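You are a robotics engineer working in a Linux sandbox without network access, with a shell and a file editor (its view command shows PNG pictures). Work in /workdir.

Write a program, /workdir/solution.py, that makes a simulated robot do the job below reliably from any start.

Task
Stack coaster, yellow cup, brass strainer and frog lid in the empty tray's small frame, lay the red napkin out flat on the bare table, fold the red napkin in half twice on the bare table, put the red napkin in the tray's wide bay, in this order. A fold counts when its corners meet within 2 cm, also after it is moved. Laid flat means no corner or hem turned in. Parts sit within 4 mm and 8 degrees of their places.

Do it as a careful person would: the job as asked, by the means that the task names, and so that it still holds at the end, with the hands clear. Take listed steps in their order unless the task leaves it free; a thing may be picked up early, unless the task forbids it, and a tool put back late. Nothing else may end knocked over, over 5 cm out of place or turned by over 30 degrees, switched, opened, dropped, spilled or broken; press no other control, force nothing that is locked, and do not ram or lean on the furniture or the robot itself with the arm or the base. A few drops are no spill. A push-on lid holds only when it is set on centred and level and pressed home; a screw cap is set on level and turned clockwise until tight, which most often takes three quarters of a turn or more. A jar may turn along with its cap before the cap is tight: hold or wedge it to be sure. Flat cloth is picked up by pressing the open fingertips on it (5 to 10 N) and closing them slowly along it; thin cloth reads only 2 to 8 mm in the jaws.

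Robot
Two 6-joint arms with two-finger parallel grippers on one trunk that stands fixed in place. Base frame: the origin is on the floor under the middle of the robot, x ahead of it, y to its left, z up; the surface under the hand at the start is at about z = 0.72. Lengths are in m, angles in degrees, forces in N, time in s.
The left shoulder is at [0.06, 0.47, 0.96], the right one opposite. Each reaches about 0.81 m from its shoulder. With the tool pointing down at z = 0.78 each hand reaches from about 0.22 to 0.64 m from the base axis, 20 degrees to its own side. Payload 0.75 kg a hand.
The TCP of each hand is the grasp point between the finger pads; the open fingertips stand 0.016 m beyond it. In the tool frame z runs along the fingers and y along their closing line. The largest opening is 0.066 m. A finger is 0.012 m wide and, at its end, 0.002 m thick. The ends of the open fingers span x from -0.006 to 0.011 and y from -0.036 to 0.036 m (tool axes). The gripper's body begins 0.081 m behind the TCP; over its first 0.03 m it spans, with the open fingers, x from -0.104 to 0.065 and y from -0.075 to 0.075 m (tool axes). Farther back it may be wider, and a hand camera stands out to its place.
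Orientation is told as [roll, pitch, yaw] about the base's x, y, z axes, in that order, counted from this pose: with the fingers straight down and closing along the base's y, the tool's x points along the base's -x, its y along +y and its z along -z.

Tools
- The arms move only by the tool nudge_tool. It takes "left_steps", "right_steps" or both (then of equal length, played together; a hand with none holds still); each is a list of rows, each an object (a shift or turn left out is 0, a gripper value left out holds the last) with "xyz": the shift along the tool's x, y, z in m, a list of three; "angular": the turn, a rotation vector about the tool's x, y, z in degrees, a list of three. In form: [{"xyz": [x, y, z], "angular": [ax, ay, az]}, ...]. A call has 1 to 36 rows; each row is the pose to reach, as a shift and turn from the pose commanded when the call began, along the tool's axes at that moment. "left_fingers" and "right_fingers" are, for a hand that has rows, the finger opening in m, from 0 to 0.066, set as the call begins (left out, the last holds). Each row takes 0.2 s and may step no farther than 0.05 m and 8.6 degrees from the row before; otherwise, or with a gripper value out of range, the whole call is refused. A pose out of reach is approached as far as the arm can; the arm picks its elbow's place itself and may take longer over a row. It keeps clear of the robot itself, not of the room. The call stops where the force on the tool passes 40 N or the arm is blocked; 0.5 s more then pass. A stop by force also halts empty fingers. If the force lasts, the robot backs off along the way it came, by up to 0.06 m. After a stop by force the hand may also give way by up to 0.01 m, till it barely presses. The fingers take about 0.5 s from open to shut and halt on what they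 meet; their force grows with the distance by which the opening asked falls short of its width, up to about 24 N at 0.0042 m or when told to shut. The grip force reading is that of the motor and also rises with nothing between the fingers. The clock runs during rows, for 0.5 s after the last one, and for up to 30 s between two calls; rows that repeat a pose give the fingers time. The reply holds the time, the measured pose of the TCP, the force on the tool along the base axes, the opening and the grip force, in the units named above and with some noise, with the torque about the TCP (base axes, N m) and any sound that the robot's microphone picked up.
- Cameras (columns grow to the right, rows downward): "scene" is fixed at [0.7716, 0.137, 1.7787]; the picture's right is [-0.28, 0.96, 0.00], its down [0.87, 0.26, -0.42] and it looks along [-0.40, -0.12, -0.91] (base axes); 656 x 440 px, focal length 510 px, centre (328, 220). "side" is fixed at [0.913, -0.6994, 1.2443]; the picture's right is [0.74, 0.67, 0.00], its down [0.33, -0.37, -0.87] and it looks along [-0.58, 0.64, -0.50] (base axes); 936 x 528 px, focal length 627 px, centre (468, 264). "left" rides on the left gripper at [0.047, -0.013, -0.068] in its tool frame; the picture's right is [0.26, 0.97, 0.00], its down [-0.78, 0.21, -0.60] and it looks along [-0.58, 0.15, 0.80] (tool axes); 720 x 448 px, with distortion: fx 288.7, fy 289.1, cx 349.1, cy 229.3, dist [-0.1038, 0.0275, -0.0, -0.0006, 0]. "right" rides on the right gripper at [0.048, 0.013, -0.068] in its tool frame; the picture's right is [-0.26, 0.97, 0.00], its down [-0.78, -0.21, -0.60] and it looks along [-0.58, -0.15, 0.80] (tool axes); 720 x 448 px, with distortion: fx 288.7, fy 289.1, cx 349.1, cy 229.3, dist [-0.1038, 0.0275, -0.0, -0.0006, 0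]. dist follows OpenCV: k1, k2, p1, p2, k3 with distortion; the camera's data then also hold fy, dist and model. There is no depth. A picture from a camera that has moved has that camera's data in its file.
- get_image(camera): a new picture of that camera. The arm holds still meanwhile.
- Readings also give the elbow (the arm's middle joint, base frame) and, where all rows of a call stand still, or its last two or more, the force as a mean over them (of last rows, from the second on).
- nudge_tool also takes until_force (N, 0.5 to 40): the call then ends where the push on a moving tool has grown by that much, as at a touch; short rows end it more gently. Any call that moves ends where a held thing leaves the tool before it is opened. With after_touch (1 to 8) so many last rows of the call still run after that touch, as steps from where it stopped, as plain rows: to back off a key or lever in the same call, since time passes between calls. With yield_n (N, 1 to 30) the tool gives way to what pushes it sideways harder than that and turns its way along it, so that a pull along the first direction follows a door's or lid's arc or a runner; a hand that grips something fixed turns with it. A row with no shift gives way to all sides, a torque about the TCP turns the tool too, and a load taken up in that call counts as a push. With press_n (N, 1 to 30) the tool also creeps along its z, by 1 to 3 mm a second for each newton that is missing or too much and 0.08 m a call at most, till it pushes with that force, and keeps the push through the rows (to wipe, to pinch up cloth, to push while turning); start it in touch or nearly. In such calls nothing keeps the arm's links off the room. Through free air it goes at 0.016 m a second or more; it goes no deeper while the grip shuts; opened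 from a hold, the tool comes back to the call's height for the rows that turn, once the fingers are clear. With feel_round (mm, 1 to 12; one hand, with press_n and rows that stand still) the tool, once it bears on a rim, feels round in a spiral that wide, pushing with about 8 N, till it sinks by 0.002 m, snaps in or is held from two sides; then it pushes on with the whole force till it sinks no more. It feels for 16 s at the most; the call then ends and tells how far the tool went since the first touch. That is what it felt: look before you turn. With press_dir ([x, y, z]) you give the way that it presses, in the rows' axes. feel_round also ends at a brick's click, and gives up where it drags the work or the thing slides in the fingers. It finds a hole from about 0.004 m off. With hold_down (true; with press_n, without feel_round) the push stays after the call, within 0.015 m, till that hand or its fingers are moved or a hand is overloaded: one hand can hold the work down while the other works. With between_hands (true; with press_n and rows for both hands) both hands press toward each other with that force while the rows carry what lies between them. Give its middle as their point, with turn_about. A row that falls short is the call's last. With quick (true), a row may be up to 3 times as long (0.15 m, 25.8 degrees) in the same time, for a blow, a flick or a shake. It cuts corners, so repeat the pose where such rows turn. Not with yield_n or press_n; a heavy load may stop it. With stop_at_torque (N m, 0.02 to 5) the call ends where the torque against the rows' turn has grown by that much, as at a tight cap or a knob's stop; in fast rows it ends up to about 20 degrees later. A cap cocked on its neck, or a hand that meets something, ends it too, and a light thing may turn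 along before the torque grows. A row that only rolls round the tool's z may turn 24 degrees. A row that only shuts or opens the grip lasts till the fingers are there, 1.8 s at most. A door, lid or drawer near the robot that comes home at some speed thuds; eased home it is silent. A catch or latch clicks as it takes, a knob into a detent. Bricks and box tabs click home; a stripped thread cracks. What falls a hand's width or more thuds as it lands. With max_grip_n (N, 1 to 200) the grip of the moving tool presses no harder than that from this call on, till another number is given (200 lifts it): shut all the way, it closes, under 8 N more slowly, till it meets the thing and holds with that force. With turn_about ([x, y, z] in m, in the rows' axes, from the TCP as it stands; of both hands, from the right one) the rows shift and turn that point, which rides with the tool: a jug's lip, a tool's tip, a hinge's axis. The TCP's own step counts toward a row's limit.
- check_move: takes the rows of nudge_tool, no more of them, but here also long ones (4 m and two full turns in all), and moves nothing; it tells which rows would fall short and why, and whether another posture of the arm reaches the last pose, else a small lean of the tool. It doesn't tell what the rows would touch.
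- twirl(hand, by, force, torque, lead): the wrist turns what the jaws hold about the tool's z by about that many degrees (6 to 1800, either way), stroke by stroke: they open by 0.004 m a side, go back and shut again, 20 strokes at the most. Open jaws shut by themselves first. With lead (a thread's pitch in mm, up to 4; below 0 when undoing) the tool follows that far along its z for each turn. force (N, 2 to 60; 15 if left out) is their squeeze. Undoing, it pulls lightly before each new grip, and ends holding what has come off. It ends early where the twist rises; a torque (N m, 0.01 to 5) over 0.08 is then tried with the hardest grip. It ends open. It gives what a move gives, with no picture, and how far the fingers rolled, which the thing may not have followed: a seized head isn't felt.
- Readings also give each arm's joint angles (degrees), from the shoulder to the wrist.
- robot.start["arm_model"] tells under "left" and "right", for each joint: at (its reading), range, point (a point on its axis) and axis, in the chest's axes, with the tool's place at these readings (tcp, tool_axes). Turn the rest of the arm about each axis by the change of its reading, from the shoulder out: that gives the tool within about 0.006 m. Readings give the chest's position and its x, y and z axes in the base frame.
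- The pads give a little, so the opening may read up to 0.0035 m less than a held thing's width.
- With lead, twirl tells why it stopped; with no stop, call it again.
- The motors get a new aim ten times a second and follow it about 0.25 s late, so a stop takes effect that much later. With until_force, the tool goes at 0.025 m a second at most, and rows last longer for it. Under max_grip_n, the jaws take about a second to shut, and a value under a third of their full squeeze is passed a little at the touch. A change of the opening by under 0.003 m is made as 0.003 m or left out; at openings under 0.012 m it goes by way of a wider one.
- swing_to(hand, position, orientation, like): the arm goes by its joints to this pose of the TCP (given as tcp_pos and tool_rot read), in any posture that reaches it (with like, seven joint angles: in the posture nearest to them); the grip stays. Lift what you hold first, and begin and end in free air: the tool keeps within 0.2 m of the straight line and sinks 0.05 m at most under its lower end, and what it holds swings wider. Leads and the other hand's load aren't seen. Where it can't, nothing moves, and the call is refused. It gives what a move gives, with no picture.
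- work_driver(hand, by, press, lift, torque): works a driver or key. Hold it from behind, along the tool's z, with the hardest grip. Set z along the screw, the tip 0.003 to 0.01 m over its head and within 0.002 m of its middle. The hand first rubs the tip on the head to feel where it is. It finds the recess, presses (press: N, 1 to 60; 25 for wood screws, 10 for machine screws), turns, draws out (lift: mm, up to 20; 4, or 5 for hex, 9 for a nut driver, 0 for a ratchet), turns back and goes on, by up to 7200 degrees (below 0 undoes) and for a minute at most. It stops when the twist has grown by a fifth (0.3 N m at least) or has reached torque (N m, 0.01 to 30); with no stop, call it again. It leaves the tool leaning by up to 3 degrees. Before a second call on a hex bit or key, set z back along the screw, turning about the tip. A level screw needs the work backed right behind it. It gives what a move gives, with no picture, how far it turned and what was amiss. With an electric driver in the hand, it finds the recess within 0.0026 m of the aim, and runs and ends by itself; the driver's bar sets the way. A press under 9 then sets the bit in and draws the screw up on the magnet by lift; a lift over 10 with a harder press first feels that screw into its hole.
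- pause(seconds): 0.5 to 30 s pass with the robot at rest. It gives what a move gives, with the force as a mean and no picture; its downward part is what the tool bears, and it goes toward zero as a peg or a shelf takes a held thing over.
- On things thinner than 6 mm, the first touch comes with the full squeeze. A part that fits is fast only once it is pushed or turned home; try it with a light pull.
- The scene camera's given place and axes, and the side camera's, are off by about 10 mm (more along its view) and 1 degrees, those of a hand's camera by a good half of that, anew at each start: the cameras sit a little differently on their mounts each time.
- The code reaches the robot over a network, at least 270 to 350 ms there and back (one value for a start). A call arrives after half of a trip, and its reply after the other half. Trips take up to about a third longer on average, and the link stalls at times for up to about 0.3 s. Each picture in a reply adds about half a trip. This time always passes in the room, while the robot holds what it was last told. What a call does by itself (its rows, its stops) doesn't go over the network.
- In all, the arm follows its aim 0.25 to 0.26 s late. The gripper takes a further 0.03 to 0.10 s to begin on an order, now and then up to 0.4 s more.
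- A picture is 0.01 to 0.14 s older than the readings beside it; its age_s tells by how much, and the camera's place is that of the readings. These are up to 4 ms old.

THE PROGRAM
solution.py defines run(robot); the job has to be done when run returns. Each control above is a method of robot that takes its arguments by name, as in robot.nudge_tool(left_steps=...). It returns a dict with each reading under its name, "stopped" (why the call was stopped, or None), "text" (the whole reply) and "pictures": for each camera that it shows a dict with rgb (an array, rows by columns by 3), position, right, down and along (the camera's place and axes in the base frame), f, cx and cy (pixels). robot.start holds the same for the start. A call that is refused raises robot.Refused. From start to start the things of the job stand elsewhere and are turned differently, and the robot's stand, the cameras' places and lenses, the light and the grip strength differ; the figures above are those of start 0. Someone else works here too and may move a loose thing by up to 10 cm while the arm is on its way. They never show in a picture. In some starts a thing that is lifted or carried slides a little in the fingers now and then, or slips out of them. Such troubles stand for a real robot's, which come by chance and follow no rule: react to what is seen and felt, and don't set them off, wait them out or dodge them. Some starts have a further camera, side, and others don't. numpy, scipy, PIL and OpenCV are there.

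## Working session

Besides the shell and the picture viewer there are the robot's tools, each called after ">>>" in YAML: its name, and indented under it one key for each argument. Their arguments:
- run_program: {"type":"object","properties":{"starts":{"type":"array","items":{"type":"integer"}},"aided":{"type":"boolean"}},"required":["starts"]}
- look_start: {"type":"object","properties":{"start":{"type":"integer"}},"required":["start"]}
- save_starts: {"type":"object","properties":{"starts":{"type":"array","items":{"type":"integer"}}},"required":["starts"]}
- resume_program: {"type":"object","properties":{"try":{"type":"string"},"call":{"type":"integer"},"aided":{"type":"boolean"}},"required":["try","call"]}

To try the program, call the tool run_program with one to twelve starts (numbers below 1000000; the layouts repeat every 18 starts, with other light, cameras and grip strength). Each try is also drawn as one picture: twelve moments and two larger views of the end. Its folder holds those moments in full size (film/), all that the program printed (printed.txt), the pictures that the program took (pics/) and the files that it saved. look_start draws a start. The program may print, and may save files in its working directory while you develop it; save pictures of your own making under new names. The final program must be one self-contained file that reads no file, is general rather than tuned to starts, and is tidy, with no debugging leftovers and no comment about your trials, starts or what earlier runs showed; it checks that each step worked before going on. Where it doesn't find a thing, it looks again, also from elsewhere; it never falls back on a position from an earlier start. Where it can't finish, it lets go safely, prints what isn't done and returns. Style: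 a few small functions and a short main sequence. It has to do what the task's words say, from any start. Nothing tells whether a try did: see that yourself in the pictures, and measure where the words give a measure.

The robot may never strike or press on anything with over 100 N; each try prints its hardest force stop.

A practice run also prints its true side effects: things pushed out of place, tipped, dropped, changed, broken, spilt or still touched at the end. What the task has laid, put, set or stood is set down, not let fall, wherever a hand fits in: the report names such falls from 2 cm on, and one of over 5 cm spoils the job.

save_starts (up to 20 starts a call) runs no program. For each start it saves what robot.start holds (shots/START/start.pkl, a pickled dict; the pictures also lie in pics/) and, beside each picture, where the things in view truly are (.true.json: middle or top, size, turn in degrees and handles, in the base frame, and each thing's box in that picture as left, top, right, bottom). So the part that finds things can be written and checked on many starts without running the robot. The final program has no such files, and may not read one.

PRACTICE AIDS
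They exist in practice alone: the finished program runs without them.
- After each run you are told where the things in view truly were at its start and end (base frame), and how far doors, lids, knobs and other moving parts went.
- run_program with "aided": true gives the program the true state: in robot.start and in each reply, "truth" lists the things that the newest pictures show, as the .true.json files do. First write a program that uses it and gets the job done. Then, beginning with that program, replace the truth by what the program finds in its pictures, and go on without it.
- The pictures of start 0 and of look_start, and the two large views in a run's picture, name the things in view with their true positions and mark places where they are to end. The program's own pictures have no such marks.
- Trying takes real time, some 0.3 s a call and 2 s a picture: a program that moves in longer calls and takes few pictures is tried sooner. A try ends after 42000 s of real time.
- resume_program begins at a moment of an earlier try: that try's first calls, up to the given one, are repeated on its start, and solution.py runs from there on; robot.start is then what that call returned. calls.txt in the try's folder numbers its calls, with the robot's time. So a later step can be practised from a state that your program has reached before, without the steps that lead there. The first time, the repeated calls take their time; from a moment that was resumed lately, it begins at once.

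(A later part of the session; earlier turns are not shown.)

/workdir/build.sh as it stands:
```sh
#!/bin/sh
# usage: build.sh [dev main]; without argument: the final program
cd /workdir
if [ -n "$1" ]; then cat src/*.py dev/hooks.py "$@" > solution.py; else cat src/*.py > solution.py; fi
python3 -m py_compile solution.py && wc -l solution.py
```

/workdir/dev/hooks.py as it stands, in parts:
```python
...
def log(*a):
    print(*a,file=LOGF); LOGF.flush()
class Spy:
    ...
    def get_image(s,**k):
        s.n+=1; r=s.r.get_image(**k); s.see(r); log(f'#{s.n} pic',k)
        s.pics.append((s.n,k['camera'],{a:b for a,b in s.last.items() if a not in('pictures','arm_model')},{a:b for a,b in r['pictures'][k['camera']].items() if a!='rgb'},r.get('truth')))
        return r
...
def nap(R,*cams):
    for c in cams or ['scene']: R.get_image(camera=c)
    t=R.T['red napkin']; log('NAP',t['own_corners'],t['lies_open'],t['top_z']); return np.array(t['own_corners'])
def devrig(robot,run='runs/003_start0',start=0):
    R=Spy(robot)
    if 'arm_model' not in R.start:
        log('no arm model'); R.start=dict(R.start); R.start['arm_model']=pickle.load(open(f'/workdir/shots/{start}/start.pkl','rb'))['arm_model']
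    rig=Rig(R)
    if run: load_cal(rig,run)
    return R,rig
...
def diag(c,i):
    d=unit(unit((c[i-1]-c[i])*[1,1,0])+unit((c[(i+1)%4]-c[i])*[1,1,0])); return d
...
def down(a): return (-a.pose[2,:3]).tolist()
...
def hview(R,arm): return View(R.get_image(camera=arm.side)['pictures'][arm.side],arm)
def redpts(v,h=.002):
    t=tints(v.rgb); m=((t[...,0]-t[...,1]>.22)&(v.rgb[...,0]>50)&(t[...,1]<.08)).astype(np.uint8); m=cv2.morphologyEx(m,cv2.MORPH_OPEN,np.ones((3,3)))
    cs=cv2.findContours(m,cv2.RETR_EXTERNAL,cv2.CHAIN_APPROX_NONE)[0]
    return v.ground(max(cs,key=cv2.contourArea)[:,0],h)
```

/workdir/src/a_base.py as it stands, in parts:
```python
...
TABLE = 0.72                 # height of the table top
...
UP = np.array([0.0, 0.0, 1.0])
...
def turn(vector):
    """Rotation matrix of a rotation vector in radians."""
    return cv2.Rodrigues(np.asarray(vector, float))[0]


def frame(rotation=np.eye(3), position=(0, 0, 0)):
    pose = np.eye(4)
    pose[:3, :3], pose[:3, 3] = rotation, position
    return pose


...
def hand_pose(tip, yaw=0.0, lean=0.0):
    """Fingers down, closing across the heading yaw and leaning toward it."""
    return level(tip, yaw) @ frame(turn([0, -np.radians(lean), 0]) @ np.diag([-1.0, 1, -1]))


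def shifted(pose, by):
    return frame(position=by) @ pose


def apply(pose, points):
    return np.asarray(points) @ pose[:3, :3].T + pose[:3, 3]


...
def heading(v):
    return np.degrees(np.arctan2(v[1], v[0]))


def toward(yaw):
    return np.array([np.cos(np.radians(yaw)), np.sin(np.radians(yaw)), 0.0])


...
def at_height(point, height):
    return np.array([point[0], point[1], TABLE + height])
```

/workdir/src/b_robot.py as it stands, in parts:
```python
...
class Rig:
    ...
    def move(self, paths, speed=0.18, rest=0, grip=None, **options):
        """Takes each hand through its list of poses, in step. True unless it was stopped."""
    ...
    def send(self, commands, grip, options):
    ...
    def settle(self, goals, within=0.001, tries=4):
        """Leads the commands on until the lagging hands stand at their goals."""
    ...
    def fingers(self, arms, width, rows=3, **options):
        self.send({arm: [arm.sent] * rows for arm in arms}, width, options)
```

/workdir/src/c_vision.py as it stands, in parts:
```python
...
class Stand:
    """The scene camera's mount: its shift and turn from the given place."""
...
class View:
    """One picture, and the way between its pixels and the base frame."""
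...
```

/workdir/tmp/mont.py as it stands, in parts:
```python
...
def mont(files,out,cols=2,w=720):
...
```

View /workdir/tmp/v.png

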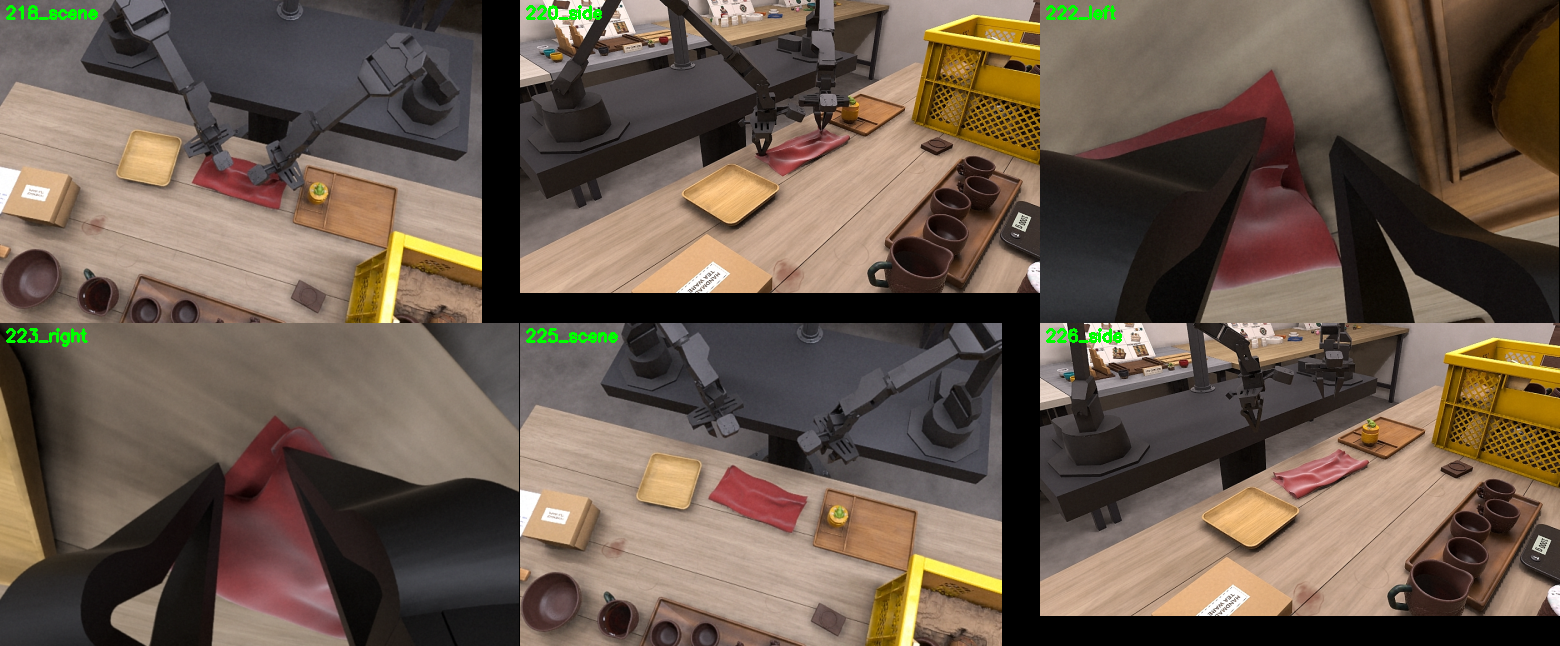

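```bash
cd /workdir && cat >> dev/hooks.py <<'EOF'
def popq():
    L=open('/workdir/dev/q.txt').read().strip().split('\n'); open('/workdir/dev/q.txt','w').write('\n'.join(L[1:])+'\n'); log('RES Q',L[0]); return eval(L[0])
def pinch1(R,rig,a,g,w,press,slow=0,pic=False):
    rig.move({a:[shifted(g,UP*.07),shifted(g,UP*.025)]},grip=w); rig.settle({a:shifted(g,UP*.025)},.002,1)
    rig.move({a:[shifted(g,UP*-.001)]},speed=.05); d0=(a.tip-g[:3,3])*1000
    rig.send({a:[a.sent]*4},None,dict(press_n=press,press_dir=down(a))); d1=(a.tip-g[:3,3])*1000
    if pic: R.get_image(camera=a.side)
    if slow:
        rig.send({a:[a.sent]*9},0,dict(press_n=press,press_dir=down(a),max_grip_n=slow)); w1=a.width
        rig.send({a:[a.sent]*2},0,dict(max_grip_n=200))
    else: rig.send({a:[a.sent]*5},0,dict(press_n=press,press_dir=down(a))); w1=0
    log('RES pinch',a.side,d0.round(),d1.round(),((a.tip-g[:3,3])*1000).round(),'w',w1,a.width)
    if pic: R.get_image(camera=a.side)
EOF
cat > dev/x3.py <<'EOF'
def run(robot):
    R,rig=devrig(robot); L,A=rig.arms; q=popq()
    a=L if q['h']=='l' else A; o=A if a is L else L
    rig.move({o:[hand_pose([.36,.25 if o is L else -.30,.92],0,0)],a:[hand_pose([.33,-.08 if a is A else .0,.85],q['yaw'],q['lean'])]})
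    lean=q['lean']; p=np.array([.302,-.127,0])+np.array([*q['p'],0])/1000+toward(q['yaw'])*.011*np.cos(np.radians(lean))*min(1,lean/10)
    g=hand_pose(at_height(p,(.005 if a is A else .001)+.011*np.sin(np.radians(lean))),q['yaw'],lean)
    pinch1(R,rig,a,g,q['w']/1000,q['n'],q.get('slow',0),True)
    rig.move({a:[shifted(g,UP*.06+[.01,.015,0])]},speed=.08); c=nap(R,'side'); log('RES',a.width,((c[[1,2]]-a.tip)*1000).round().tolist())
EOF
cat > dev/q.txt <<'EOF'
dict(h='l',yaw=-90,lean=30,w=40,p=(30,18),n=9,slow=7)
dict(h='l',yaw=-90,lean=30,w=40,p=(30,18),n=9)
dict(h='r',yaw=45,lean=0,w=36,p=(22,22),n=9)
dict(h='r',yaw=45,lean=0,w=36,p=(22,22),n=9,slow=7)
EOF
./build.sh dev/x3.py
cat > res.sh <<'EOF'
#!/bin/sh
# res.sh N [pattern of pics] [n pics per run] [cols] [width]: results of the last N runs
cd /workdir; f=""
for r in $(ls -d runs/* | tail -$1); do echo $r; grep -E "^RES|Error|Trouble" $r/dev.txt $r/printed.txt -h | cut -c1-220; f="$f $(ls $r/pics/*.png | grep -E "${2:-side|left|right}" | tail -${3:-3})"; done
python3 tmp/mont.py ${4:-3} ${5:-480} $f
EOF
chmod +x res.sh; cat tmp/mont.py
```

```text
387 solution.py
import sys,cv2,numpy as np,glob,os
def mont(files,out,cols=2,w=720):
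    ims=[]
    for f in files:
        im=cv2.imread(f) if isinstance(f,str) else f
        h=int(w*448/720); s=min(w/im.shape[1],h/im.shape[0])
        im=cv2.resize(im,None,fx=s,fy=s,interpolation=cv2.INTER_AREA if s<1 else cv2.INTER_CUBIC)
        c=np.zeros((h,w,3),np.uint8); c[:min(h,im.shape[0]),:min(w,im.shape[1])]=im[:h,:w]
        if isinstance(f,str): cv2.putText(c,os.path.basename(f)[:-4],(5,18),0,0.55,(0,255,0),2)
        ims.append(c)
    while len(ims)%cols: ims.append(ims[0]*0)
    cv2.imwrite(out,np.vstack([np.hstack(ims[i:i+cols]) for i in range(0,len(ims),cols)]))
if __name__=='__main__':
    mont(sys.argv[3:],'/workdir/tmp/v.png',int(sys.argv[1]),int(sys.argv[2]))
```

>>> resume_program:
  try: "018_start0"
  call: 184
  aided: true

```text
start 0: the program ran to its end; ended at 308 s after 11 calls; force stops 0; side effects: cup lotus was pushed out of place; dish frog was pushed out of place; cup carved was pushed out of place; guest napkin is still touched; picture: runs/021_start0/film.png
truly, at the start (base frame, m): wooden coaster middle [0.597, 0.286, 0.728], turned 164.0 degrees; yellow guest cup middle [0.587, 0.156, 0.745], turned 103.0 degrees; brass strainer middle [0.428, 0.124, 0.736], turned 94.0 degrees; frog lid middle [0.366, 0.035, 0.737], turned -45.0 degrees; red napkin middle [0.399, -0.296, 0.738], its own corners [[0.318, -0.228, 0.749], [0.323, -0.365, 0.748], [0.481, -0.365, 0.725], [0.466, -0.215, 0.73]], 31% lying open; bare table top [0.493, 0.04, 0.72], turned -90.0 degrees; tray's wide bay top [0.385, 0.364, 0.726], turned -90.0 degrees; guest tray middle [0.385, 0.32, 0.728], turned -90.0 degrees; bamboo dish middle [0.401, -0.297, 0.731], turned -86.0 degrees; spare wooden slat middle [0.692, 0.385,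 0.886], turned -90.0 degrees; white-rimmed tasting cup middle [0.795, 0.153, 0.754], turned -160.0 degrees
truly, at the end (base frame, m): wooden coaster middle [0.665, 0.268, 0.728], turned 167.0 degrees; yellow guest cup middle [0.387, 0.229, 0.751], turned 134.0 degrees; brass strainer middle [0.387, 0.229, 0.77], turned 136.0 degrees; frog lid middle [0.387, 0.228, 0.797], turned 10.0 degrees; red napkin middle [0.379, -0.01, 0.727], its own corners [[0.323, 0.127, 0.724], [0.337, -0.098, 0.768], [0.308, -0.129, 0.721], [0.341, 0.129, 0.721]], 45% lying open; bare table top [0.493, 0.04, 0.72], turned -90.0 degrees; tray's wide bay top [0.385, 0.364, 0.726], turned -90.0 degrees; bamboo dish middle [0.402, -0.296, 0.731], turned -86.0 degrees; box lid middle [0.62, -0.53, 0.806], turned -85.0 degrees; gift box middle [0.62, -0.53, 0.768], turned -85.0 degrees; guest tray middle [0.385, 0.32, 0.728], turned -90.0 degrees
```

```bash
cd /workdir && cat dev/q.txt && ./res.sh 1
```

```text
dict(h='l',yaw=-90,lean=30,w=40,p=(30,18),n=9)
dict(h='r',yaw=45,lean=0,w=36,p=(22,22),n=9)
dict(h='r',yaw=45,lean=0,w=36,p=(22,22),n=9,slow=7)
runs/021_start0
RES Q dict(h='l',yaw=-90,lean=30,w=40,p=(30,18),n=9,slow=7)
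RES pinch left [ 1. -0.  8.] [ 2. -2. -1.] [-1. -9. -1.] w 0.0024 0.0019
RES 0.0019 [[-3.0, -4.0, 13.0], [-32.0, -35.0, -34.0]]
```

View /workdir/tmp/v.png

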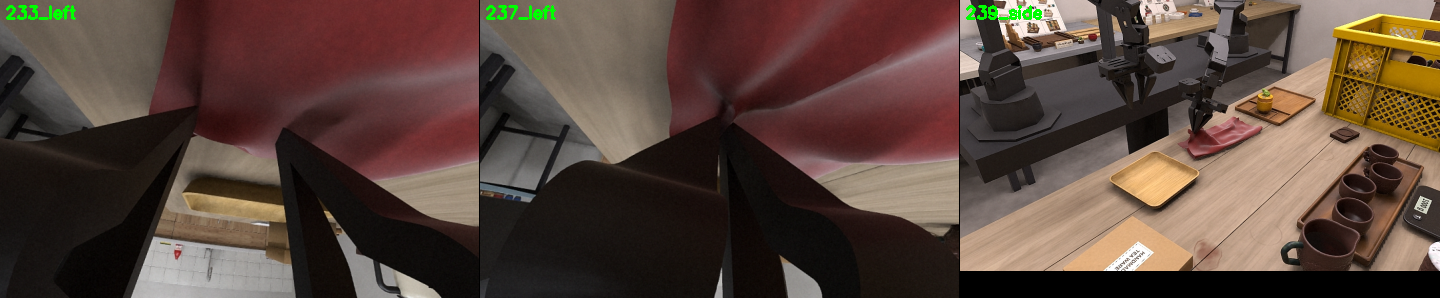

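```bash
cd /workdir && cat > dev/q.txt <<'EOF'
dict(h='r',yaw=45,lean=0,w=36,p=(22,22),n=9)
dict(h='r',yaw=45,lean=0,w=56,p=(30,30),n=9,slow=7)
dict(h='r',yaw=45,lean=0,w=36,p=(22,22),n=16)
EOF
```

```text
(no output)
```

>>> resume_program:
  try: "018_start0"
  call: 184
  aided: true

```text
start 0: the program ran to its end; ended at 303 s after 10 calls; force stops 0; side effects: cup lotus was pushed out of place; dish frog was pushed out of place; cup carved was pushed out of place; guest napkin is still touched; picture: runs/022_start0/film.png
truly, at the start (base frame, m): wooden coaster middle [0.597, 0.286, 0.728], turned 164.0 degrees; yellow guest cup middle [0.587, 0.156, 0.745], turned 103.0 degrees; brass strainer middle [0.428, 0.124, 0.736], turned 94.0 degrees; frog lid middle [0.366, 0.035, 0.737], turned -45.0 degrees; red napkin middle [0.399, -0.296, 0.738], its own corners [[0.318, -0.228, 0.749], [0.323, -0.365, 0.748], [0.481, -0.365, 0.725], [0.466, -0.215, 0.73]], 31% lying open; bare table top [0.493, 0.04, 0.72], turned -90.0 degrees; tray's wide bay top [0.385, 0.364, 0.726], turned -90.0 degrees; guest tray middle [0.385, 0.32, 0.728], turned -90.0 degrees; bamboo dish middle [0.401, -0.297, 0.731], turned -86.0 degrees; spare wooden slat middle [0.692, 0.385, 0.886], turned -90.0 degrees; white-rimmed tasting cup middle [0.795, 0.153, 0.754], turned -160.0 degrees
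truly, at the end (base frame, m): wooden coaster middle [0.665, 0.268, 0.728], turned 167.0 degrees; yellow guest cup middle [0.387, 0.229, 0.751], turned 134.0 degrees; brass strainer middle [0.387, 0.229, 0.77], turned 136.0 degrees; frog lid middle [0.387, 0.228, 0.797], turned 10.0 degrees; red napkin middle [0.376, -0.014, 0.728], its own corners [[0.314, 0.121, 0.723], [0.309, -0.114, 0.774], [0.294, -0.133, 0.721], [0.346, 0.131, 0.721]], 47% lying open; bare table top [0.493, 0.04, 0.72], turned -90.0 degrees; tray's wide bay top [0.385, 0.364, 0.726], turned -90.0 degrees; bamboo dish middle [0.402, -0.296, 0.731], turned -86.0 degrees; guest tray middle [0.385, 0.32, 0.728], turned -90.0 degrees; spare wooden slat middle [0.688, 0.399, 0.885], turned -92.0 degrees; white tea cup middle [0.697, 0.472, 0.872], turned 143.0 degrees; purple-banded tea cup middle [0.662, 0.549, 0.876], turned 169.0 degrees
```

>>> resume_program:
  try: "018_start0"
  call: 184
  aided: true

```text
start 0: the program ran to its end; ended at 307 s after 11 calls; force stops 0; side effects: cup lotus was pushed out of place; dish frog was pushed out of place; cup carved was pushed out of place; guest napkin is still touched; picture: runs/023_start0/film.png
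truly, at the start (base frame, m): wooden coaster middle [0.597, 0.286, 0.728], turned 164.0 degrees; yellow guest cup middle [0.587, 0.156, 0.745], turned 103.0 degrees; brass strainer middle [0.428, 0.124, 0.736], turned 94.0 degrees; frog lid middle [0.366, 0.035, 0.737], turned -45.0 degrees; red napkin middle [0.399, -0.296, 0.738], its own corners [[0.318, -0.228, 0.749], [0.323, -0.365, 0.748], [0.481, -0.365, 0.725], [0.466, -0.215, 0.73]], 31% lying open; bare table top [0.493, 0.04, 0.72], turned -90.0 degrees; tray's wide bay top [0.385, 0.364, 0.726], turned -90.0 degrees; guest tray middle [0.385, 0.32, 0.728], turned -90.0 degrees; bamboo dish middle [0.401, -0.297, 0.731], turned -86.0 degrees; spare wooden slat middle [0.692, 0.385, 0.886], turned -90.0 degrees; white-rimmed tasting cup middle [0.795, 0.153, 0.754], turned -160.0 degrees
truly, at the end (base frame, m): wooden coaster middle [0.665, 0.268, 0.728], turned 167.0 degrees; yellow guest cup middle [0.387, 0.229, 0.751], turned 134.0 degrees; brass strainer middle [0.387, 0.229, 0.77], turned 136.0 degrees; frog lid middle [0.387, 0.228, 0.797], turned 10.0 degrees; red napkin middle [0.376, -0.015, 0.73], its own corners [[0.322, 0.119, 0.725], [0.325, -0.1, 0.783], [0.289, -0.12, 0.732], [0.339, 0.123, 0.721]], 43% lying open; bare table top [0.493, 0.04, 0.72], turned -90.0 degrees; tray's wide bay top [0.385, 0.364, 0.726], turned -90.0 degrees; bamboo dish middle [0.402, -0.296, 0.731], turned -86.0 degrees; guest tray middle [0.385, 0.32, 0.728], turned -90.0 degrees; spare wooden slat middle [0.688, 0.399, 0.885], turned -92.0 degrees; white tea cup middle [0.697, 0.472, 0.872], turned 143.0 degrees; purple-banded tea cup middle [0.662, 0.549, 0.876], turned 169.0 degrees
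```

>>> resume_program:
  try: "018_start0"
  call: 184
  aided: true

```text
start 0: the program ran to its end; ended at 307 s after 10 calls; force stops 0; side effects: cup lotus was pushed out of place; dish frog was pushed out of place; cup carved was pushed out of place; picture: runs/024_start0/film.png
truly, at the start (base frame, m): wooden coaster middle [0.597, 0.286, 0.728], turned 164.0 degrees; yellow guest cup middle [0.587, 0.156, 0.745], turned 103.0 degrees; brass strainer middle [0.428, 0.124, 0.736], turned 94.0 degrees; frog lid middle [0.366, 0.035, 0.737], turned -45.0 degrees; red napkin middle [0.399, -0.296, 0.738], its own corners [[0.318, -0.228, 0.749], [0.323, -0.365, 0.748], [0.481, -0.365, 0.725], [0.466, -0.215, 0.73]], 31% lying open; bare table top [0.493, 0.04, 0.72], turned -90.0 degrees; tray's wide bay top [0.385, 0.364, 0.726], turned -90.0 degrees; guest tray middle [0.385, 0.32, 0.728], turned -90.0 degrees; bamboo dish middle [0.401, -0.297, 0.731], turned -86.0 degrees; spare wooden slat middle [0.692, 0.385, 0.886], turned -90.0 degrees; white-rimmed tasting cup middle [0.795, 0.153, 0.754], turned -160.0 degrees
truly, at the end (base frame, m): wooden coaster middle [0.665, 0.268, 0.728], turned 167.0 degrees; yellow guest cup middle [0.387, 0.229, 0.751], turned 134.0 degrees; brass strainer middle [0.387, 0.229, 0.77], turned 136.0 degrees; frog lid middle [0.387, 0.228, 0.797], turned 10.0 degrees; red napkin middle [0.377, -0.011, 0.724], its own corners [[0.323, 0.129, 0.724], [0.301, -0.116, 0.742], [0.293, -0.126, 0.721], [0.347, 0.133, 0.721]], 48% lying open; bare table top [0.493, 0.04, 0.72], turned -90.0 degrees; tray's wide bay top [0.385, 0.364, 0.726], turned -90.0 degrees; bamboo dish middle [0.402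, -0.296, 0.731], turned -86.0 degrees; guest tray middle [0.385, 0.32, 0.728], turned -90.0 degrees; spare wooden slat middle [0.688, 0.399, 0.885], turned -92.0 degrees; white tea cup middle [0.697, 0.472, 0.872], turned 143.0 degrees; purple-banded tea cup middle [0.662, 0.549, 0.876], turned 169.0 degrees
```

```bash
cd /workdir && ./res.sh 3
```

```text
runs/022_start0
RES Q dict(h='r',yaw=45,lean=0,w=36,p=(22,22),n=9)
RES pinch right [-0. -1.  7.] [1. 2. 1.] [4. 1. 2.] w 0 0.0019
RES 0.0019 [[-18.0, -17.0, 10.0], [-33.0, -36.0, -43.0]]
runs/023_start0
RES Q dict(h='r',yaw=45,lean=0,w=56,p=(30,30),n=9,slow=7)
RES pinch right [ 0. -0.  8.] [1. 2. 1.] [4. 4. 1.] w 0.0089 0.0089
RES 0.0084 [[-9.0, -9.0, 21.0], [-45.0, -29.0, -30.0]]
runs/024_start0
RES Q dict(h='r',yaw=45,lean=0,w=36,p=(22,22),n=16)
RES pinch right [-1. -3.  6.] [4. 5. 1.] [9. 3. 2.] w 0 0.0027
RES 0.0005 [[-23.0, -18.0, -18.0], [-31.0, -28.0, -39.0]]
```

View /workdir/tmp/v.png

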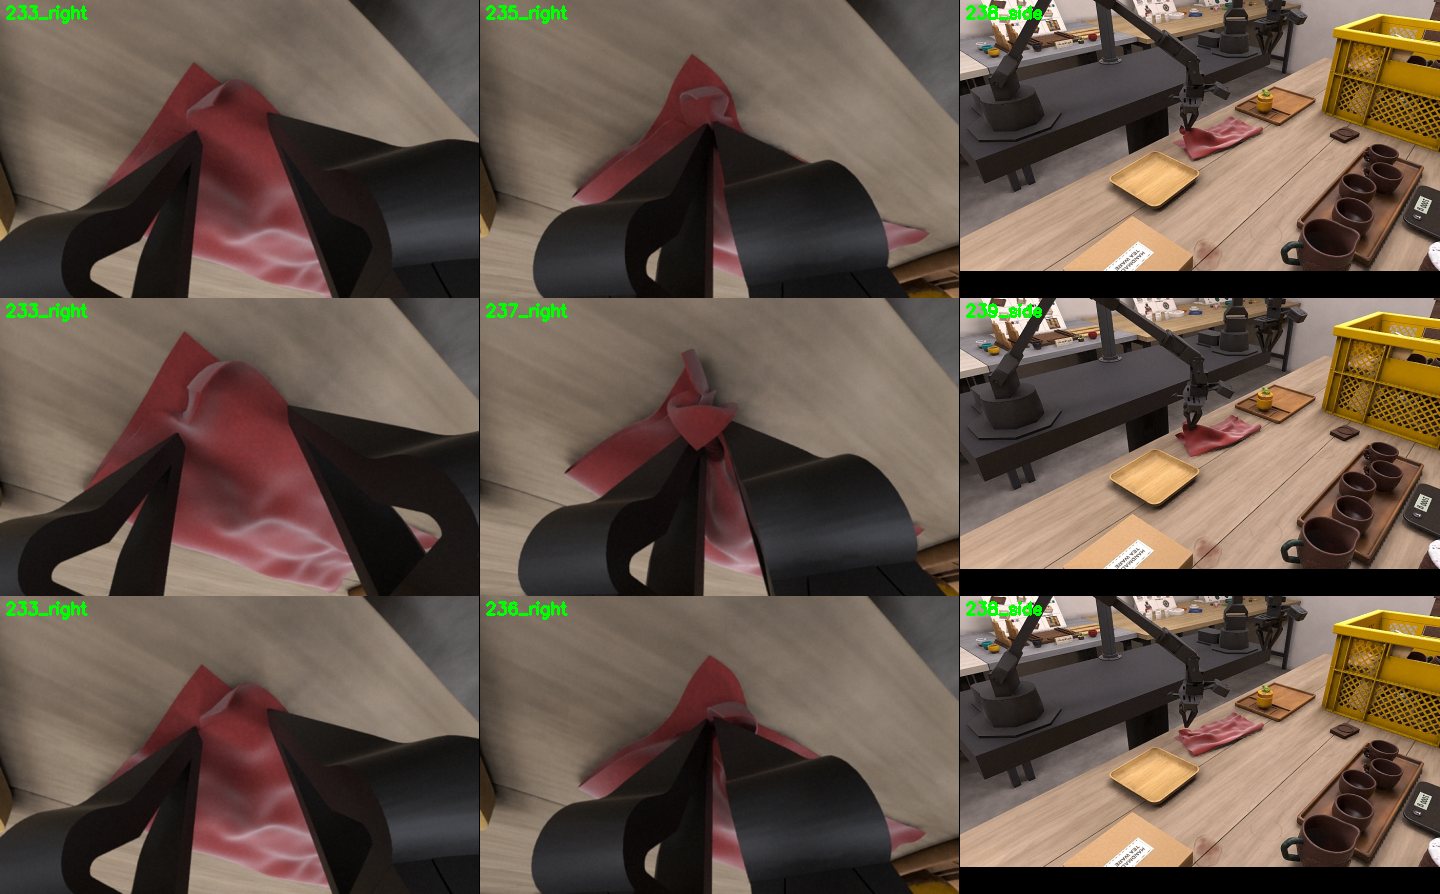

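```bash
cd /workdir
cat > dev/q.txt <<'EOF'
dict(h='r',yaw=45,lean=0,w=64,p=(12,6),n=6,slow=7)
dict(h='r',yaw=45,lean=20,w=64,p=(12,6),n=6)
EOF
sed -i 's/(.005 if a is A else .001)+/(.003 if a is A else -.001)+/' dev/x3.py; ./build.sh dev/x3.py
```

```text
387 solution.py
```

>>> resume_program:
  try: "018_start0"
  call: 184
  aided: true

```text
start 0: the program ran to its end; ended at 308 s after 11 calls; force stops 0; side effects: cup lotus was pushed out of place; dish frog was pushed out of place; cup carved was pushed out of place; guest napkin is still touched; picture: runs/025_start0/film.png
truly, at the start (base frame, m): wooden coaster middle [0.597, 0.286, 0.728], turned 164.0 degrees; yellow guest cup middle [0.587, 0.156, 0.745], turned 103.0 degrees; brass strainer middle [0.428, 0.124, 0.736], turned 94.0 degrees; frog lid middle [0.366, 0.035, 0.737], turned -45.0 degrees; red napkin middle [0.399, -0.296, 0.738], its own corners [[0.318, -0.228, 0.749], [0.323, -0.365, 0.748], [0.481, -0.365, 0.725], [0.466, -0.215, 0.73]], 31% lying open; bare table top [0.493, 0.04, 0.72], turned -90.0 degrees; tray's wide bay top [0.385, 0.364, 0.726], turned -90.0 degrees; guest tray middle [0.385, 0.32, 0.728], turned -90.0 degrees; bamboo dish middle [0.401, -0.297, 0.731], turned -86.0 degrees; spare wooden slat middle [0.692, 0.385, 0.886], turned -90.0 degrees; white-rimmed tasting cup middle [0.795, 0.153, 0.754], turned -160.0 degrees
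truly, at the end (base frame, m): wooden coaster middle [0.665, 0.268, 0.728], turned 167.0 degrees; yellow guest cup middle [0.387, 0.229, 0.751], turned 134.0 degrees; brass strainer middle [0.387, 0.229, 0.77], turned 136.0 degrees; frog lid middle [0.387, 0.228, 0.797], turned 10.0 degrees; red napkin middle [0.372, -0.016, 0.732], its own corners [[0.314, 0.122, 0.723], [0.306, -0.12, 0.785], [0.301, -0.126, 0.768], [0.342, 0.126, 0.721]], 44% lying open; bare table top [0.493, 0.04, 0.72], turned -90.0 degrees; tray's wide bay top [0.385, 0.364, 0.726], turned -90.0 degrees; bamboo dish middle [0.402, -0.296, 0.731], turned -86.0 degrees; guest tray middle [0.385, 0.32, 0.728], turned -90.0 degrees; spare wooden slat middle [0.688, 0.399, 0.885], turned -92.0 degrees; white tea cup middle [0.697, 0.472, 0.872], turned 143.0 degrees; purple-banded tea cup middle [0.662, 0.549, 0.876], turned 169.0 degrees
```

>>> resume_program:
  try: "018_start0"
  call: 184
  aided: true

```text
start 0: the program ran to its end; ended at 306 s after 10 calls; force stops 0; side effects: cup lotus was pushed out of place; dish frog was pushed out of place; cup carved was pushed out of place; guest napkin is still touched; picture: runs/026_start0/film.png
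truly, at the start (base frame, m): wooden coaster middle [0.597, 0.286, 0.728], turned 164.0 degrees; yellow guest cup middle [0.587, 0.156, 0.745], turned 103.0 degrees; brass strainer middle [0.428, 0.124, 0.736], turned 94.0 degrees; frog lid middle [0.366, 0.035, 0.737], turned -45.0 degrees; red napkin middle [0.399, -0.296, 0.738], its own corners [[0.318, -0.228, 0.749], [0.323, -0.365, 0.748], [0.481, -0.365, 0.725], [0.466, -0.215, 0.73]], 31% lying open; bare table top [0.493, 0.04, 0.72], turned -90.0 degrees; tray's wide bay top [0.385, 0.364, 0.726], turned -90.0 degrees; guest tray middle [0.385, 0.32, 0.728], turned -90.0 degrees; bamboo dish middle [0.401, -0.297, 0.731], turned -86.0 degrees; spare wooden slat middle [0.692, 0.385, 0.886], turned -90.0 degrees; white-rimmed tasting cup middle [0.795, 0.153, 0.754], turned -160.0 degrees
truly, at the end (base frame, m): wooden coaster middle [0.665, 0.268, 0.728], turned 167.0 degrees; yellow guest cup middle [0.387, 0.229, 0.751], turned 134.0 degrees; brass strainer middle [0.387, 0.229, 0.77], turned 136.0 degrees; frog lid middle [0.387, 0.228, 0.797], turned 10.0 degrees; red napkin middle [0.372, -0.017, 0.734], its own corners [[0.311, 0.118, 0.723], [0.306, -0.119, 0.789], [0.297, -0.128, 0.762], [0.342, 0.125, 0.721]], 43% lying open; bare table top [0.493, 0.04, 0.72], turned -90.0 degrees; tray's wide bay top [0.385, 0.364, 0.726], turned -90.0 degrees; bamboo dish middle [0.402, -0.296, 0.731], turned -86.0 degrees; guest tray middle [0.385, 0.32, 0.728], turned -90.0 degrees; spare wooden slat middle [0.688, 0.399, 0.885], turned -92.0 degrees; white tea cup middle [0.697, 0.472, 0.872], turned 143.0 degrees; purple-banded tea cup middle [0.662, 0.549, 0.876], turned 169.0 degrees
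```

```bash
cd /workdir && ./res.sh 2
```

```text
runs/025_start0
RES Q dict(h='r',yaw=45,lean=0,w=64,p=(12,6),n=6,slow=7)
RES pinch right [ 0. -1.  7.] [1. 0. 2.] [5. 3. 3.] w 0.0024 0.0022
RES 0.0022 [[-9.0, -6.0, 21.0], [-15.0, -12.0, 4.0]]
runs/026_start0
RES Q dict(h='r',yaw=45,lean=20,w=64,p=(12,6),n=6)
RES pinch right [1. 1. 7.] [2. 3. 2.] [5. 4. 2.] w 0 0.003
RES 0.003 [[-19.0, -12.0, 20.0], [-28.0, -22.0, -7.0]]
```

View /workdir/tmp/v.png

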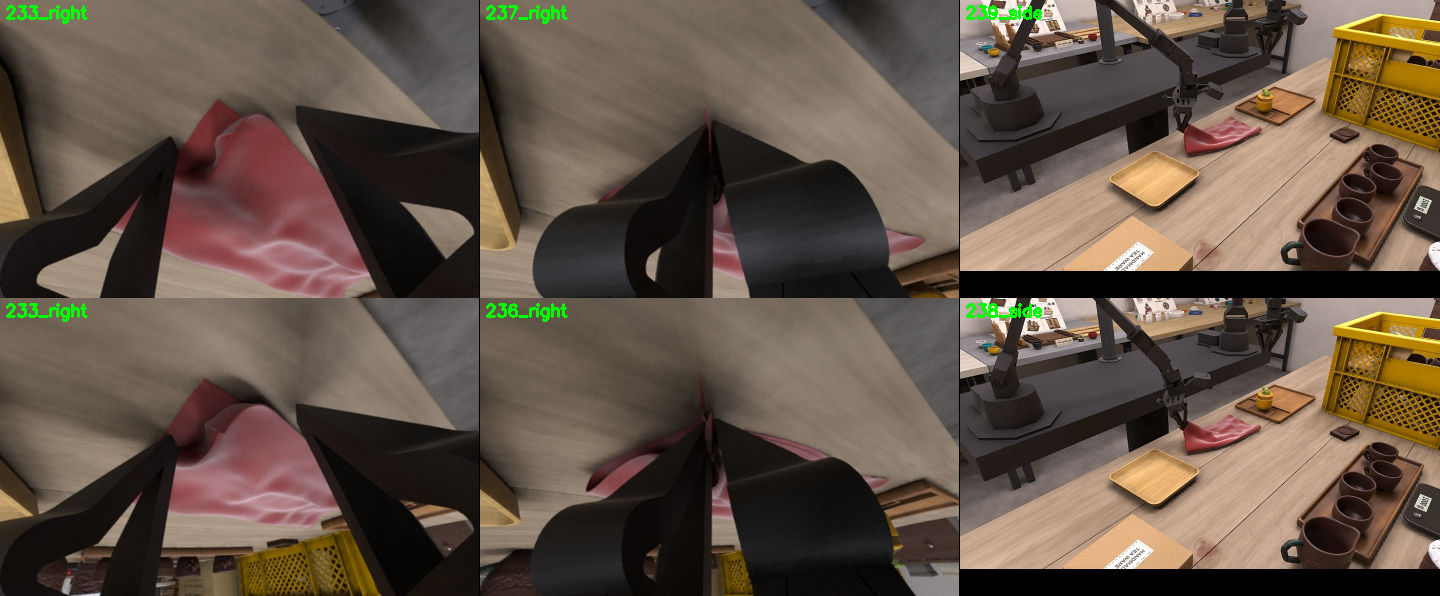

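```bash
cd /workdir
cat >> dev/hooks.py <<'EOF'
def epose(tip,out,side,roll=0,lean=0):
    """closing along heading `out` (toward the outer finger); side=+1: heading is out+90"""
    g=hand_pose(tip,out+90*side,lean); return frame(turn(toward(out+90)*np.radians(roll))@g[:3,:3],tip)
def scoop_pose(a,edge,out,side,roll,lean,w,gap_):
    g=epose(np.zeros(3),out,side,roll,lean); ends=apply(g,[[x,y,0] for x in(-.006,.011) for y in(-w/2,w/2)])
    low=ends[np.argmin(ends[:,2])]; mid=apply(g,[.011 if lean>3 else -.006 if lean<-3 else .0025,0,0])
    p=np.array(edge)+toward(out)*(gap_-w/2)-mid
    return shifted(g,[p[0],p[1],TABLE-low[2]+(.003 if a.side=='right' else -.001)])
EOF
cat > dev/x3.py <<'EOF'
def run(robot):
    R,rig=devrig(robot); L,A=rig.arms; q=popq(); c=nap(R)
    e=c[1]+(c[2]-c[1])*q.get('at',.45); out=heading(c[2]-c[1])-90
    v=View(R.get_image(camera='scene')['pictures']['scene'],Stand())
    g=scoop_pose(A,e,out,1,q['roll'],0,q['w']/1000,q['g']/1000)
    rig.move({A:[shifted(g,UP*.1)]},grip=q['w']/1000)
    P=redpts(hview(R,A)); n=toward(out); s=(P-e)@toward(out+90); k=(abs(s)<.008)&(abs((P-e)@n)<.04); off=np.max(((P-e)@n)[k]); log('RES off',off)
    g=shifted(g,n*off)
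    pinch1(R,rig,A,g,q['w']/1000,q['n'],q.get('slow',0),True)
    rig.move({A:[shifted(g,UP*.05-n*.01)]},speed=.08); R.get_image(camera='right'); log('RES',A.width)
EOF
cat > dev/q.txt <<'EOF'
dict(roll=0,w=40,g=12,n=6)
dict(roll=6,w=40,g=12,n=6)
dict(roll=15,w=50,g=10,n=6)
EOF
./build.sh dev/x3.py
```

```text
397 solution.py
```

>>> resume_program:
  try: "012_start0"
  call: 154
  aided: true

```text
start 0: the program ran to its end; ended at 257 s after 13 calls; force stops 0; side effects: cup lotus was pushed out of place; dish frog was pushed out of place; cup carved was pushed out of place; guest napkin is still touched; picture: runs/027_start0/film.png
truly, at the start (base frame, m): wooden coaster middle [0.597, 0.286, 0.728], turned 164.0 degrees; yellow guest cup middle [0.587, 0.156, 0.745], turned 103.0 degrees; brass strainer middle [0.428, 0.124, 0.736], turned 94.0 degrees; frog lid middle [0.366, 0.035, 0.737], turned -45.0 degrees; red napkin middle [0.399, -0.296, 0.738], its own corners [[0.318, -0.228, 0.749], [0.323, -0.365, 0.748], [0.481, -0.365, 0.725], [0.466, -0.215, 0.73]], 31% lying open; bare table top [0.493, 0.04, 0.72], turned -90.0 degrees; tray's wide bay top [0.385, 0.364, 0.726], turned -90.0 degrees; guest tray middle [0.385, 0.32, 0.728], turned -90.0 degrees; bamboo dish middle [0.401, -0.297, 0.731], turned -86.0 degrees; spare wooden slat middle [0.692, 0.385, 0.886], turned -90.0 degrees; white-rimmed tasting cup middle [0.795, 0.153, 0.754], turned -160.0 degrees
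truly, at the end (base frame, m): wooden coaster middle [0.665, 0.268, 0.728], turned 167.0 degrees; yellow guest cup middle [0.387, 0.229, 0.751], turned 134.0 degrees; brass strainer middle [0.387, 0.229, 0.77], turned 136.0 degrees; frog lid middle [0.387, 0.228, 0.797], turned 10.0 degrees; red napkin middle [0.397, -0.019, 0.726], its own corners [[0.249, 0.106, 0.721], [0.295, -0.164, 0.728], [0.531, -0.15, 0.721], [0.514, 0.124, 0.728]], 90% lying open; bare table top [0.493, 0.04, 0.72], turned -90.0 degrees; tray's wide bay top [0.385, 0.364, 0.726], turned -90.0 degrees; bamboo dish middle [0.402, -0.296, 0.731], turned -86.0 degrees; guest tray middle [0.385, 0.32, 0.728], turned -90.0 degrees; moss-glazed tasting cup middle [0.799, -0.031, 0.754], turned 150.0 degrees; black tasting cup middle [0.824, -0.13, 0.756], turned 125.0 degrees; tea serving jug middle [0.813, -0.269, 0.764], turned -130.0 degrees; wooden tea tray middle [0.815, 0.015, 0.73], turned -91.0 degrees
```

>>> resume_program:
  try: "012_start0"
  call: 154
  aided: true

```text
start 0: the program ran to its end; ended at 257 s after 13 calls; force stops 0; side effects: cup lotus was pushed out of place; dish frog was pushed out of place; cup carved was pushed out of place; picture: runs/028_start0/film.png
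truly, at the start (base frame, m): wooden coaster middle [0.597, 0.286, 0.728], turned 164.0 degrees; yellow guest cup middle [0.587, 0.156, 0.745], turned 103.0 degrees; brass strainer middle [0.428, 0.124, 0.736], turned 94.0 degrees; frog lid middle [0.366, 0.035, 0.737], turned -45.0 degrees; red napkin middle [0.399, -0.296, 0.738], its own corners [[0.318, -0.228, 0.749], [0.323, -0.365, 0.748], [0.481, -0.365, 0.725], [0.466, -0.215, 0.73]], 31% lying open; bare table top [0.493, 0.04, 0.72], turned -90.0 degrees; tray's wide bay top [0.385, 0.364, 0.726], turned -90.0 degrees; guest tray middle [0.385, 0.32, 0.728], turned -90.0 degrees; bamboo dish middle [0.401, -0.297, 0.731], turned -86.0 degrees; spare wooden slat middle [0.692, 0.385, 0.886], turned -90.0 degrees; white-rimmed tasting cup middle [0.795, 0.153, 0.754], turned -160.0 degrees
truly, at the end (base frame, m): wooden coaster middle [0.665, 0.268, 0.728], turned 167.0 degrees; yellow guest cup middle [0.387, 0.229, 0.751], turned 134.0 degrees; brass strainer middle [0.387, 0.229, 0.77], turned 136.0 degrees; frog lid middle [0.387, 0.228, 0.797], turned 10.0 degrees; red napkin middle [0.399, -0.001, 0.723], its own corners [[0.258, 0.123, 0.721], [0.283, -0.14, 0.731], [0.541, -0.128, 0.721], [0.514, 0.144, 0.728]], 93% lying open; bare table top [0.493, 0.04, 0.72], turned -90.0 degrees; tray's wide bay top [0.385, 0.364, 0.726], turned -90.0 degrees; bamboo dish middle [0.402, -0.296, 0.731], turned -86.0 degrees; guest tray middle [0.385, 0.32, 0.728], turned -90.0 degrees; moss-glazed tasting cup middle [0.799, -0.031, 0.754], turned 150.0 degrees; black tasting cup middle [0.824, -0.13, 0.756], turned 125.0 degrees; tea serving jug middle [0.813, -0.269, 0.764], turned -130.0 degrees;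 wooden tea tray middle [0.815, 0.015, 0.73], turned -91.0 degrees
```

>>> resume_program:
  try: "012_start0"
  call: 154
  aided: true

```text
start 0: the program ran to its end; ended at 257 s after 13 calls; force stops 0; side effects: cup lotus was pushed out of place; dish frog was pushed out of place; cup carved was pushed out of place; picture: runs/029_start0/film.png
truly, at the start (base frame, m): wooden coaster middle [0.597, 0.286, 0.728], turned 164.0 degrees; yellow guest cup middle [0.587, 0.156, 0.745], turned 103.0 degrees; brass strainer middle [0.428, 0.124, 0.736], turned 94.0 degrees; frog lid middle [0.366, 0.035, 0.737], turned -45.0 degrees; red napkin middle [0.399, -0.296, 0.738], its own corners [[0.318, -0.228, 0.749], [0.323, -0.365, 0.748], [0.481, -0.365, 0.725], [0.466, -0.215, 0.73]], 31% lying open; bare table top [0.493, 0.04, 0.72], turned -90.0 degrees; tray's wide bay top [0.385, 0.364, 0.726], turned -90.0 degrees; guest tray middle [0.385, 0.32, 0.728], turned -90.0 degrees; bamboo dish middle [0.401, -0.297, 0.731], turned -86.0 degrees; spare wooden slat middle [0.692, 0.385, 0.886], turned -90.0 degrees; white-rimmed tasting cup middle [0.795, 0.153, 0.754], turned -160.0 degrees
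truly, at the end (base frame, m): wooden coaster middle [0.665, 0.268, 0.728], turned 167.0 degrees; yellow guest cup middle [0.387, 0.229, 0.751], turned 134.0 degrees; brass strainer middle [0.387, 0.229, 0.77], turned 136.0 degrees; frog lid middle [0.387, 0.228, 0.797], turned 10.0 degrees; red napkin middle [0.399, -0.001, 0.723], its own corners [[0.258, 0.123, 0.721], [0.283, -0.137, 0.733], [0.541, -0.128, 0.721], [0.514, 0.145, 0.728]], 93% lying open; bare table top [0.493, 0.04, 0.72], turned -90.0 degrees; tray's wide bay top [0.385, 0.364, 0.726], turned -90.0 degrees; bamboo dish middle [0.402, -0.296, 0.731], turned -86.0 degrees; guest tray middle [0.385, 0.32, 0.728], turned -90.0 degrees; moss-glazed tasting cup middle [0.799, -0.031, 0.754], turned 150.0 degrees; black tasting cup middle [0.824, -0.13, 0.756], turned 125.0 degrees; wooden tea tray middle [0.815, 0.015, 0.73], turned -91.0 degrees; tea serving jug middle [0.813, -0.269, 0.764], turned -130.0 degrees
```

```bash
cd /workdir && ./res.sh 3
```

```text
runs/027_start0
RES Q dict(roll=0,w=40,g=12,n=6)
RES off 0.008585984123672912
RES pinch right [0. 1. 8.] [1. 2. 3.] [0. 5. 3.] w 0 0.0092
RES 0.0092
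runs/028_start0
RES Q dict(roll=6,w=40,g=12,n=6)
RES off 0.008335381333291508
RES pinch right [-1. -0.  7.] [-1.  1.  2.] [2. 2. 1.] w 0 0.0
RES 0.0
runs/029_start0
RES Q dict(roll=15,w=50,g=10,n=6)
RES off 0.00836644887087038
RES pinch right [-2. -1.  7.] [-2. -0.  3.] [ 0.  2. -3.] w 0 0.0
RES 0.0
```

View /workdir/tmp/v.png

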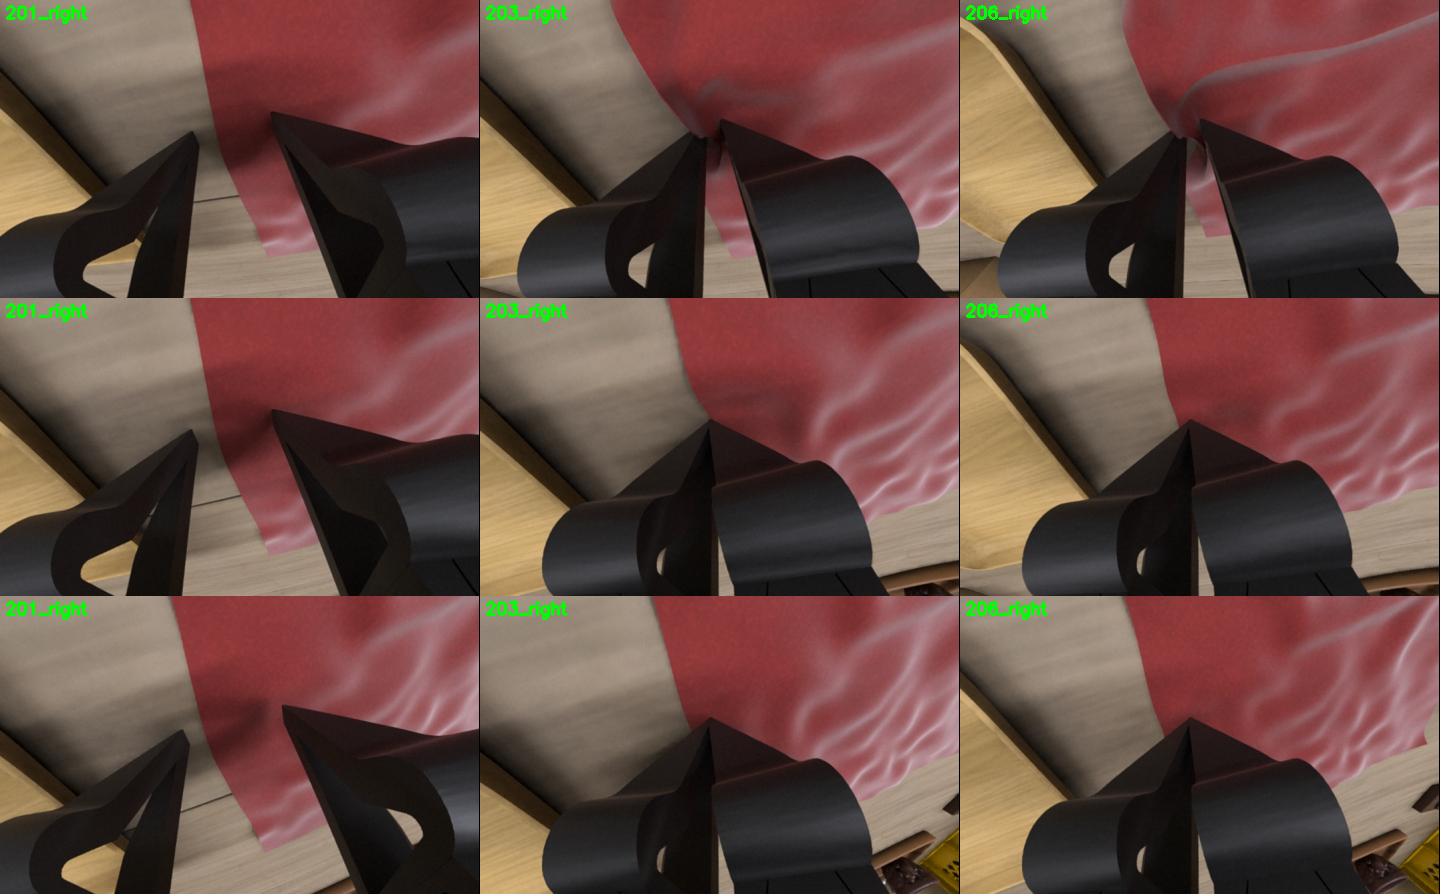

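```bash
cd /workdir
cat > dev/x3.py <<'EOF'
def run(robot):
    R,rig=devrig(robot); L,A=rig.arms; q=popq(); c=nap(R)
    d=diag(c,2); yaw=heading(-d)
    g=hand_pose(at_height(c[2]+d*q['d']/1000,.003),yaw,0)
    rig.move({A:[shifted(g,UP*.1)]},grip=q['w']/1000)
    pinch1(R,rig,A,g,q['w']/1000,q['n'],q.get('slow',0),True)
    rig.move({A:[shifted(g,UP*.07+d*.02)]},speed=.08); c1=nap(R,'right'); log('RES',A.width,((c1[2]-A.tip)*1000).round())
    rig.move({A:[shifted(g,UP*.002)]},speed=.06); rig.fingers([A],q['w']/1000); rig.move({A:[shifted(g,UP*.04)]},speed=.06)
    c1=nap(R,'right'); log('RES after',((c1[2]-c[2])*1000).round())
EOF
cat > dev/q.txt <<'EOF'
dict(w=60,d=20,n=6)
dict(w=45,d=12,n=6)
dict(w=28,d=22,n=7)
EOF
./build.sh dev/x3.py
```

```text
396 solution.py
```

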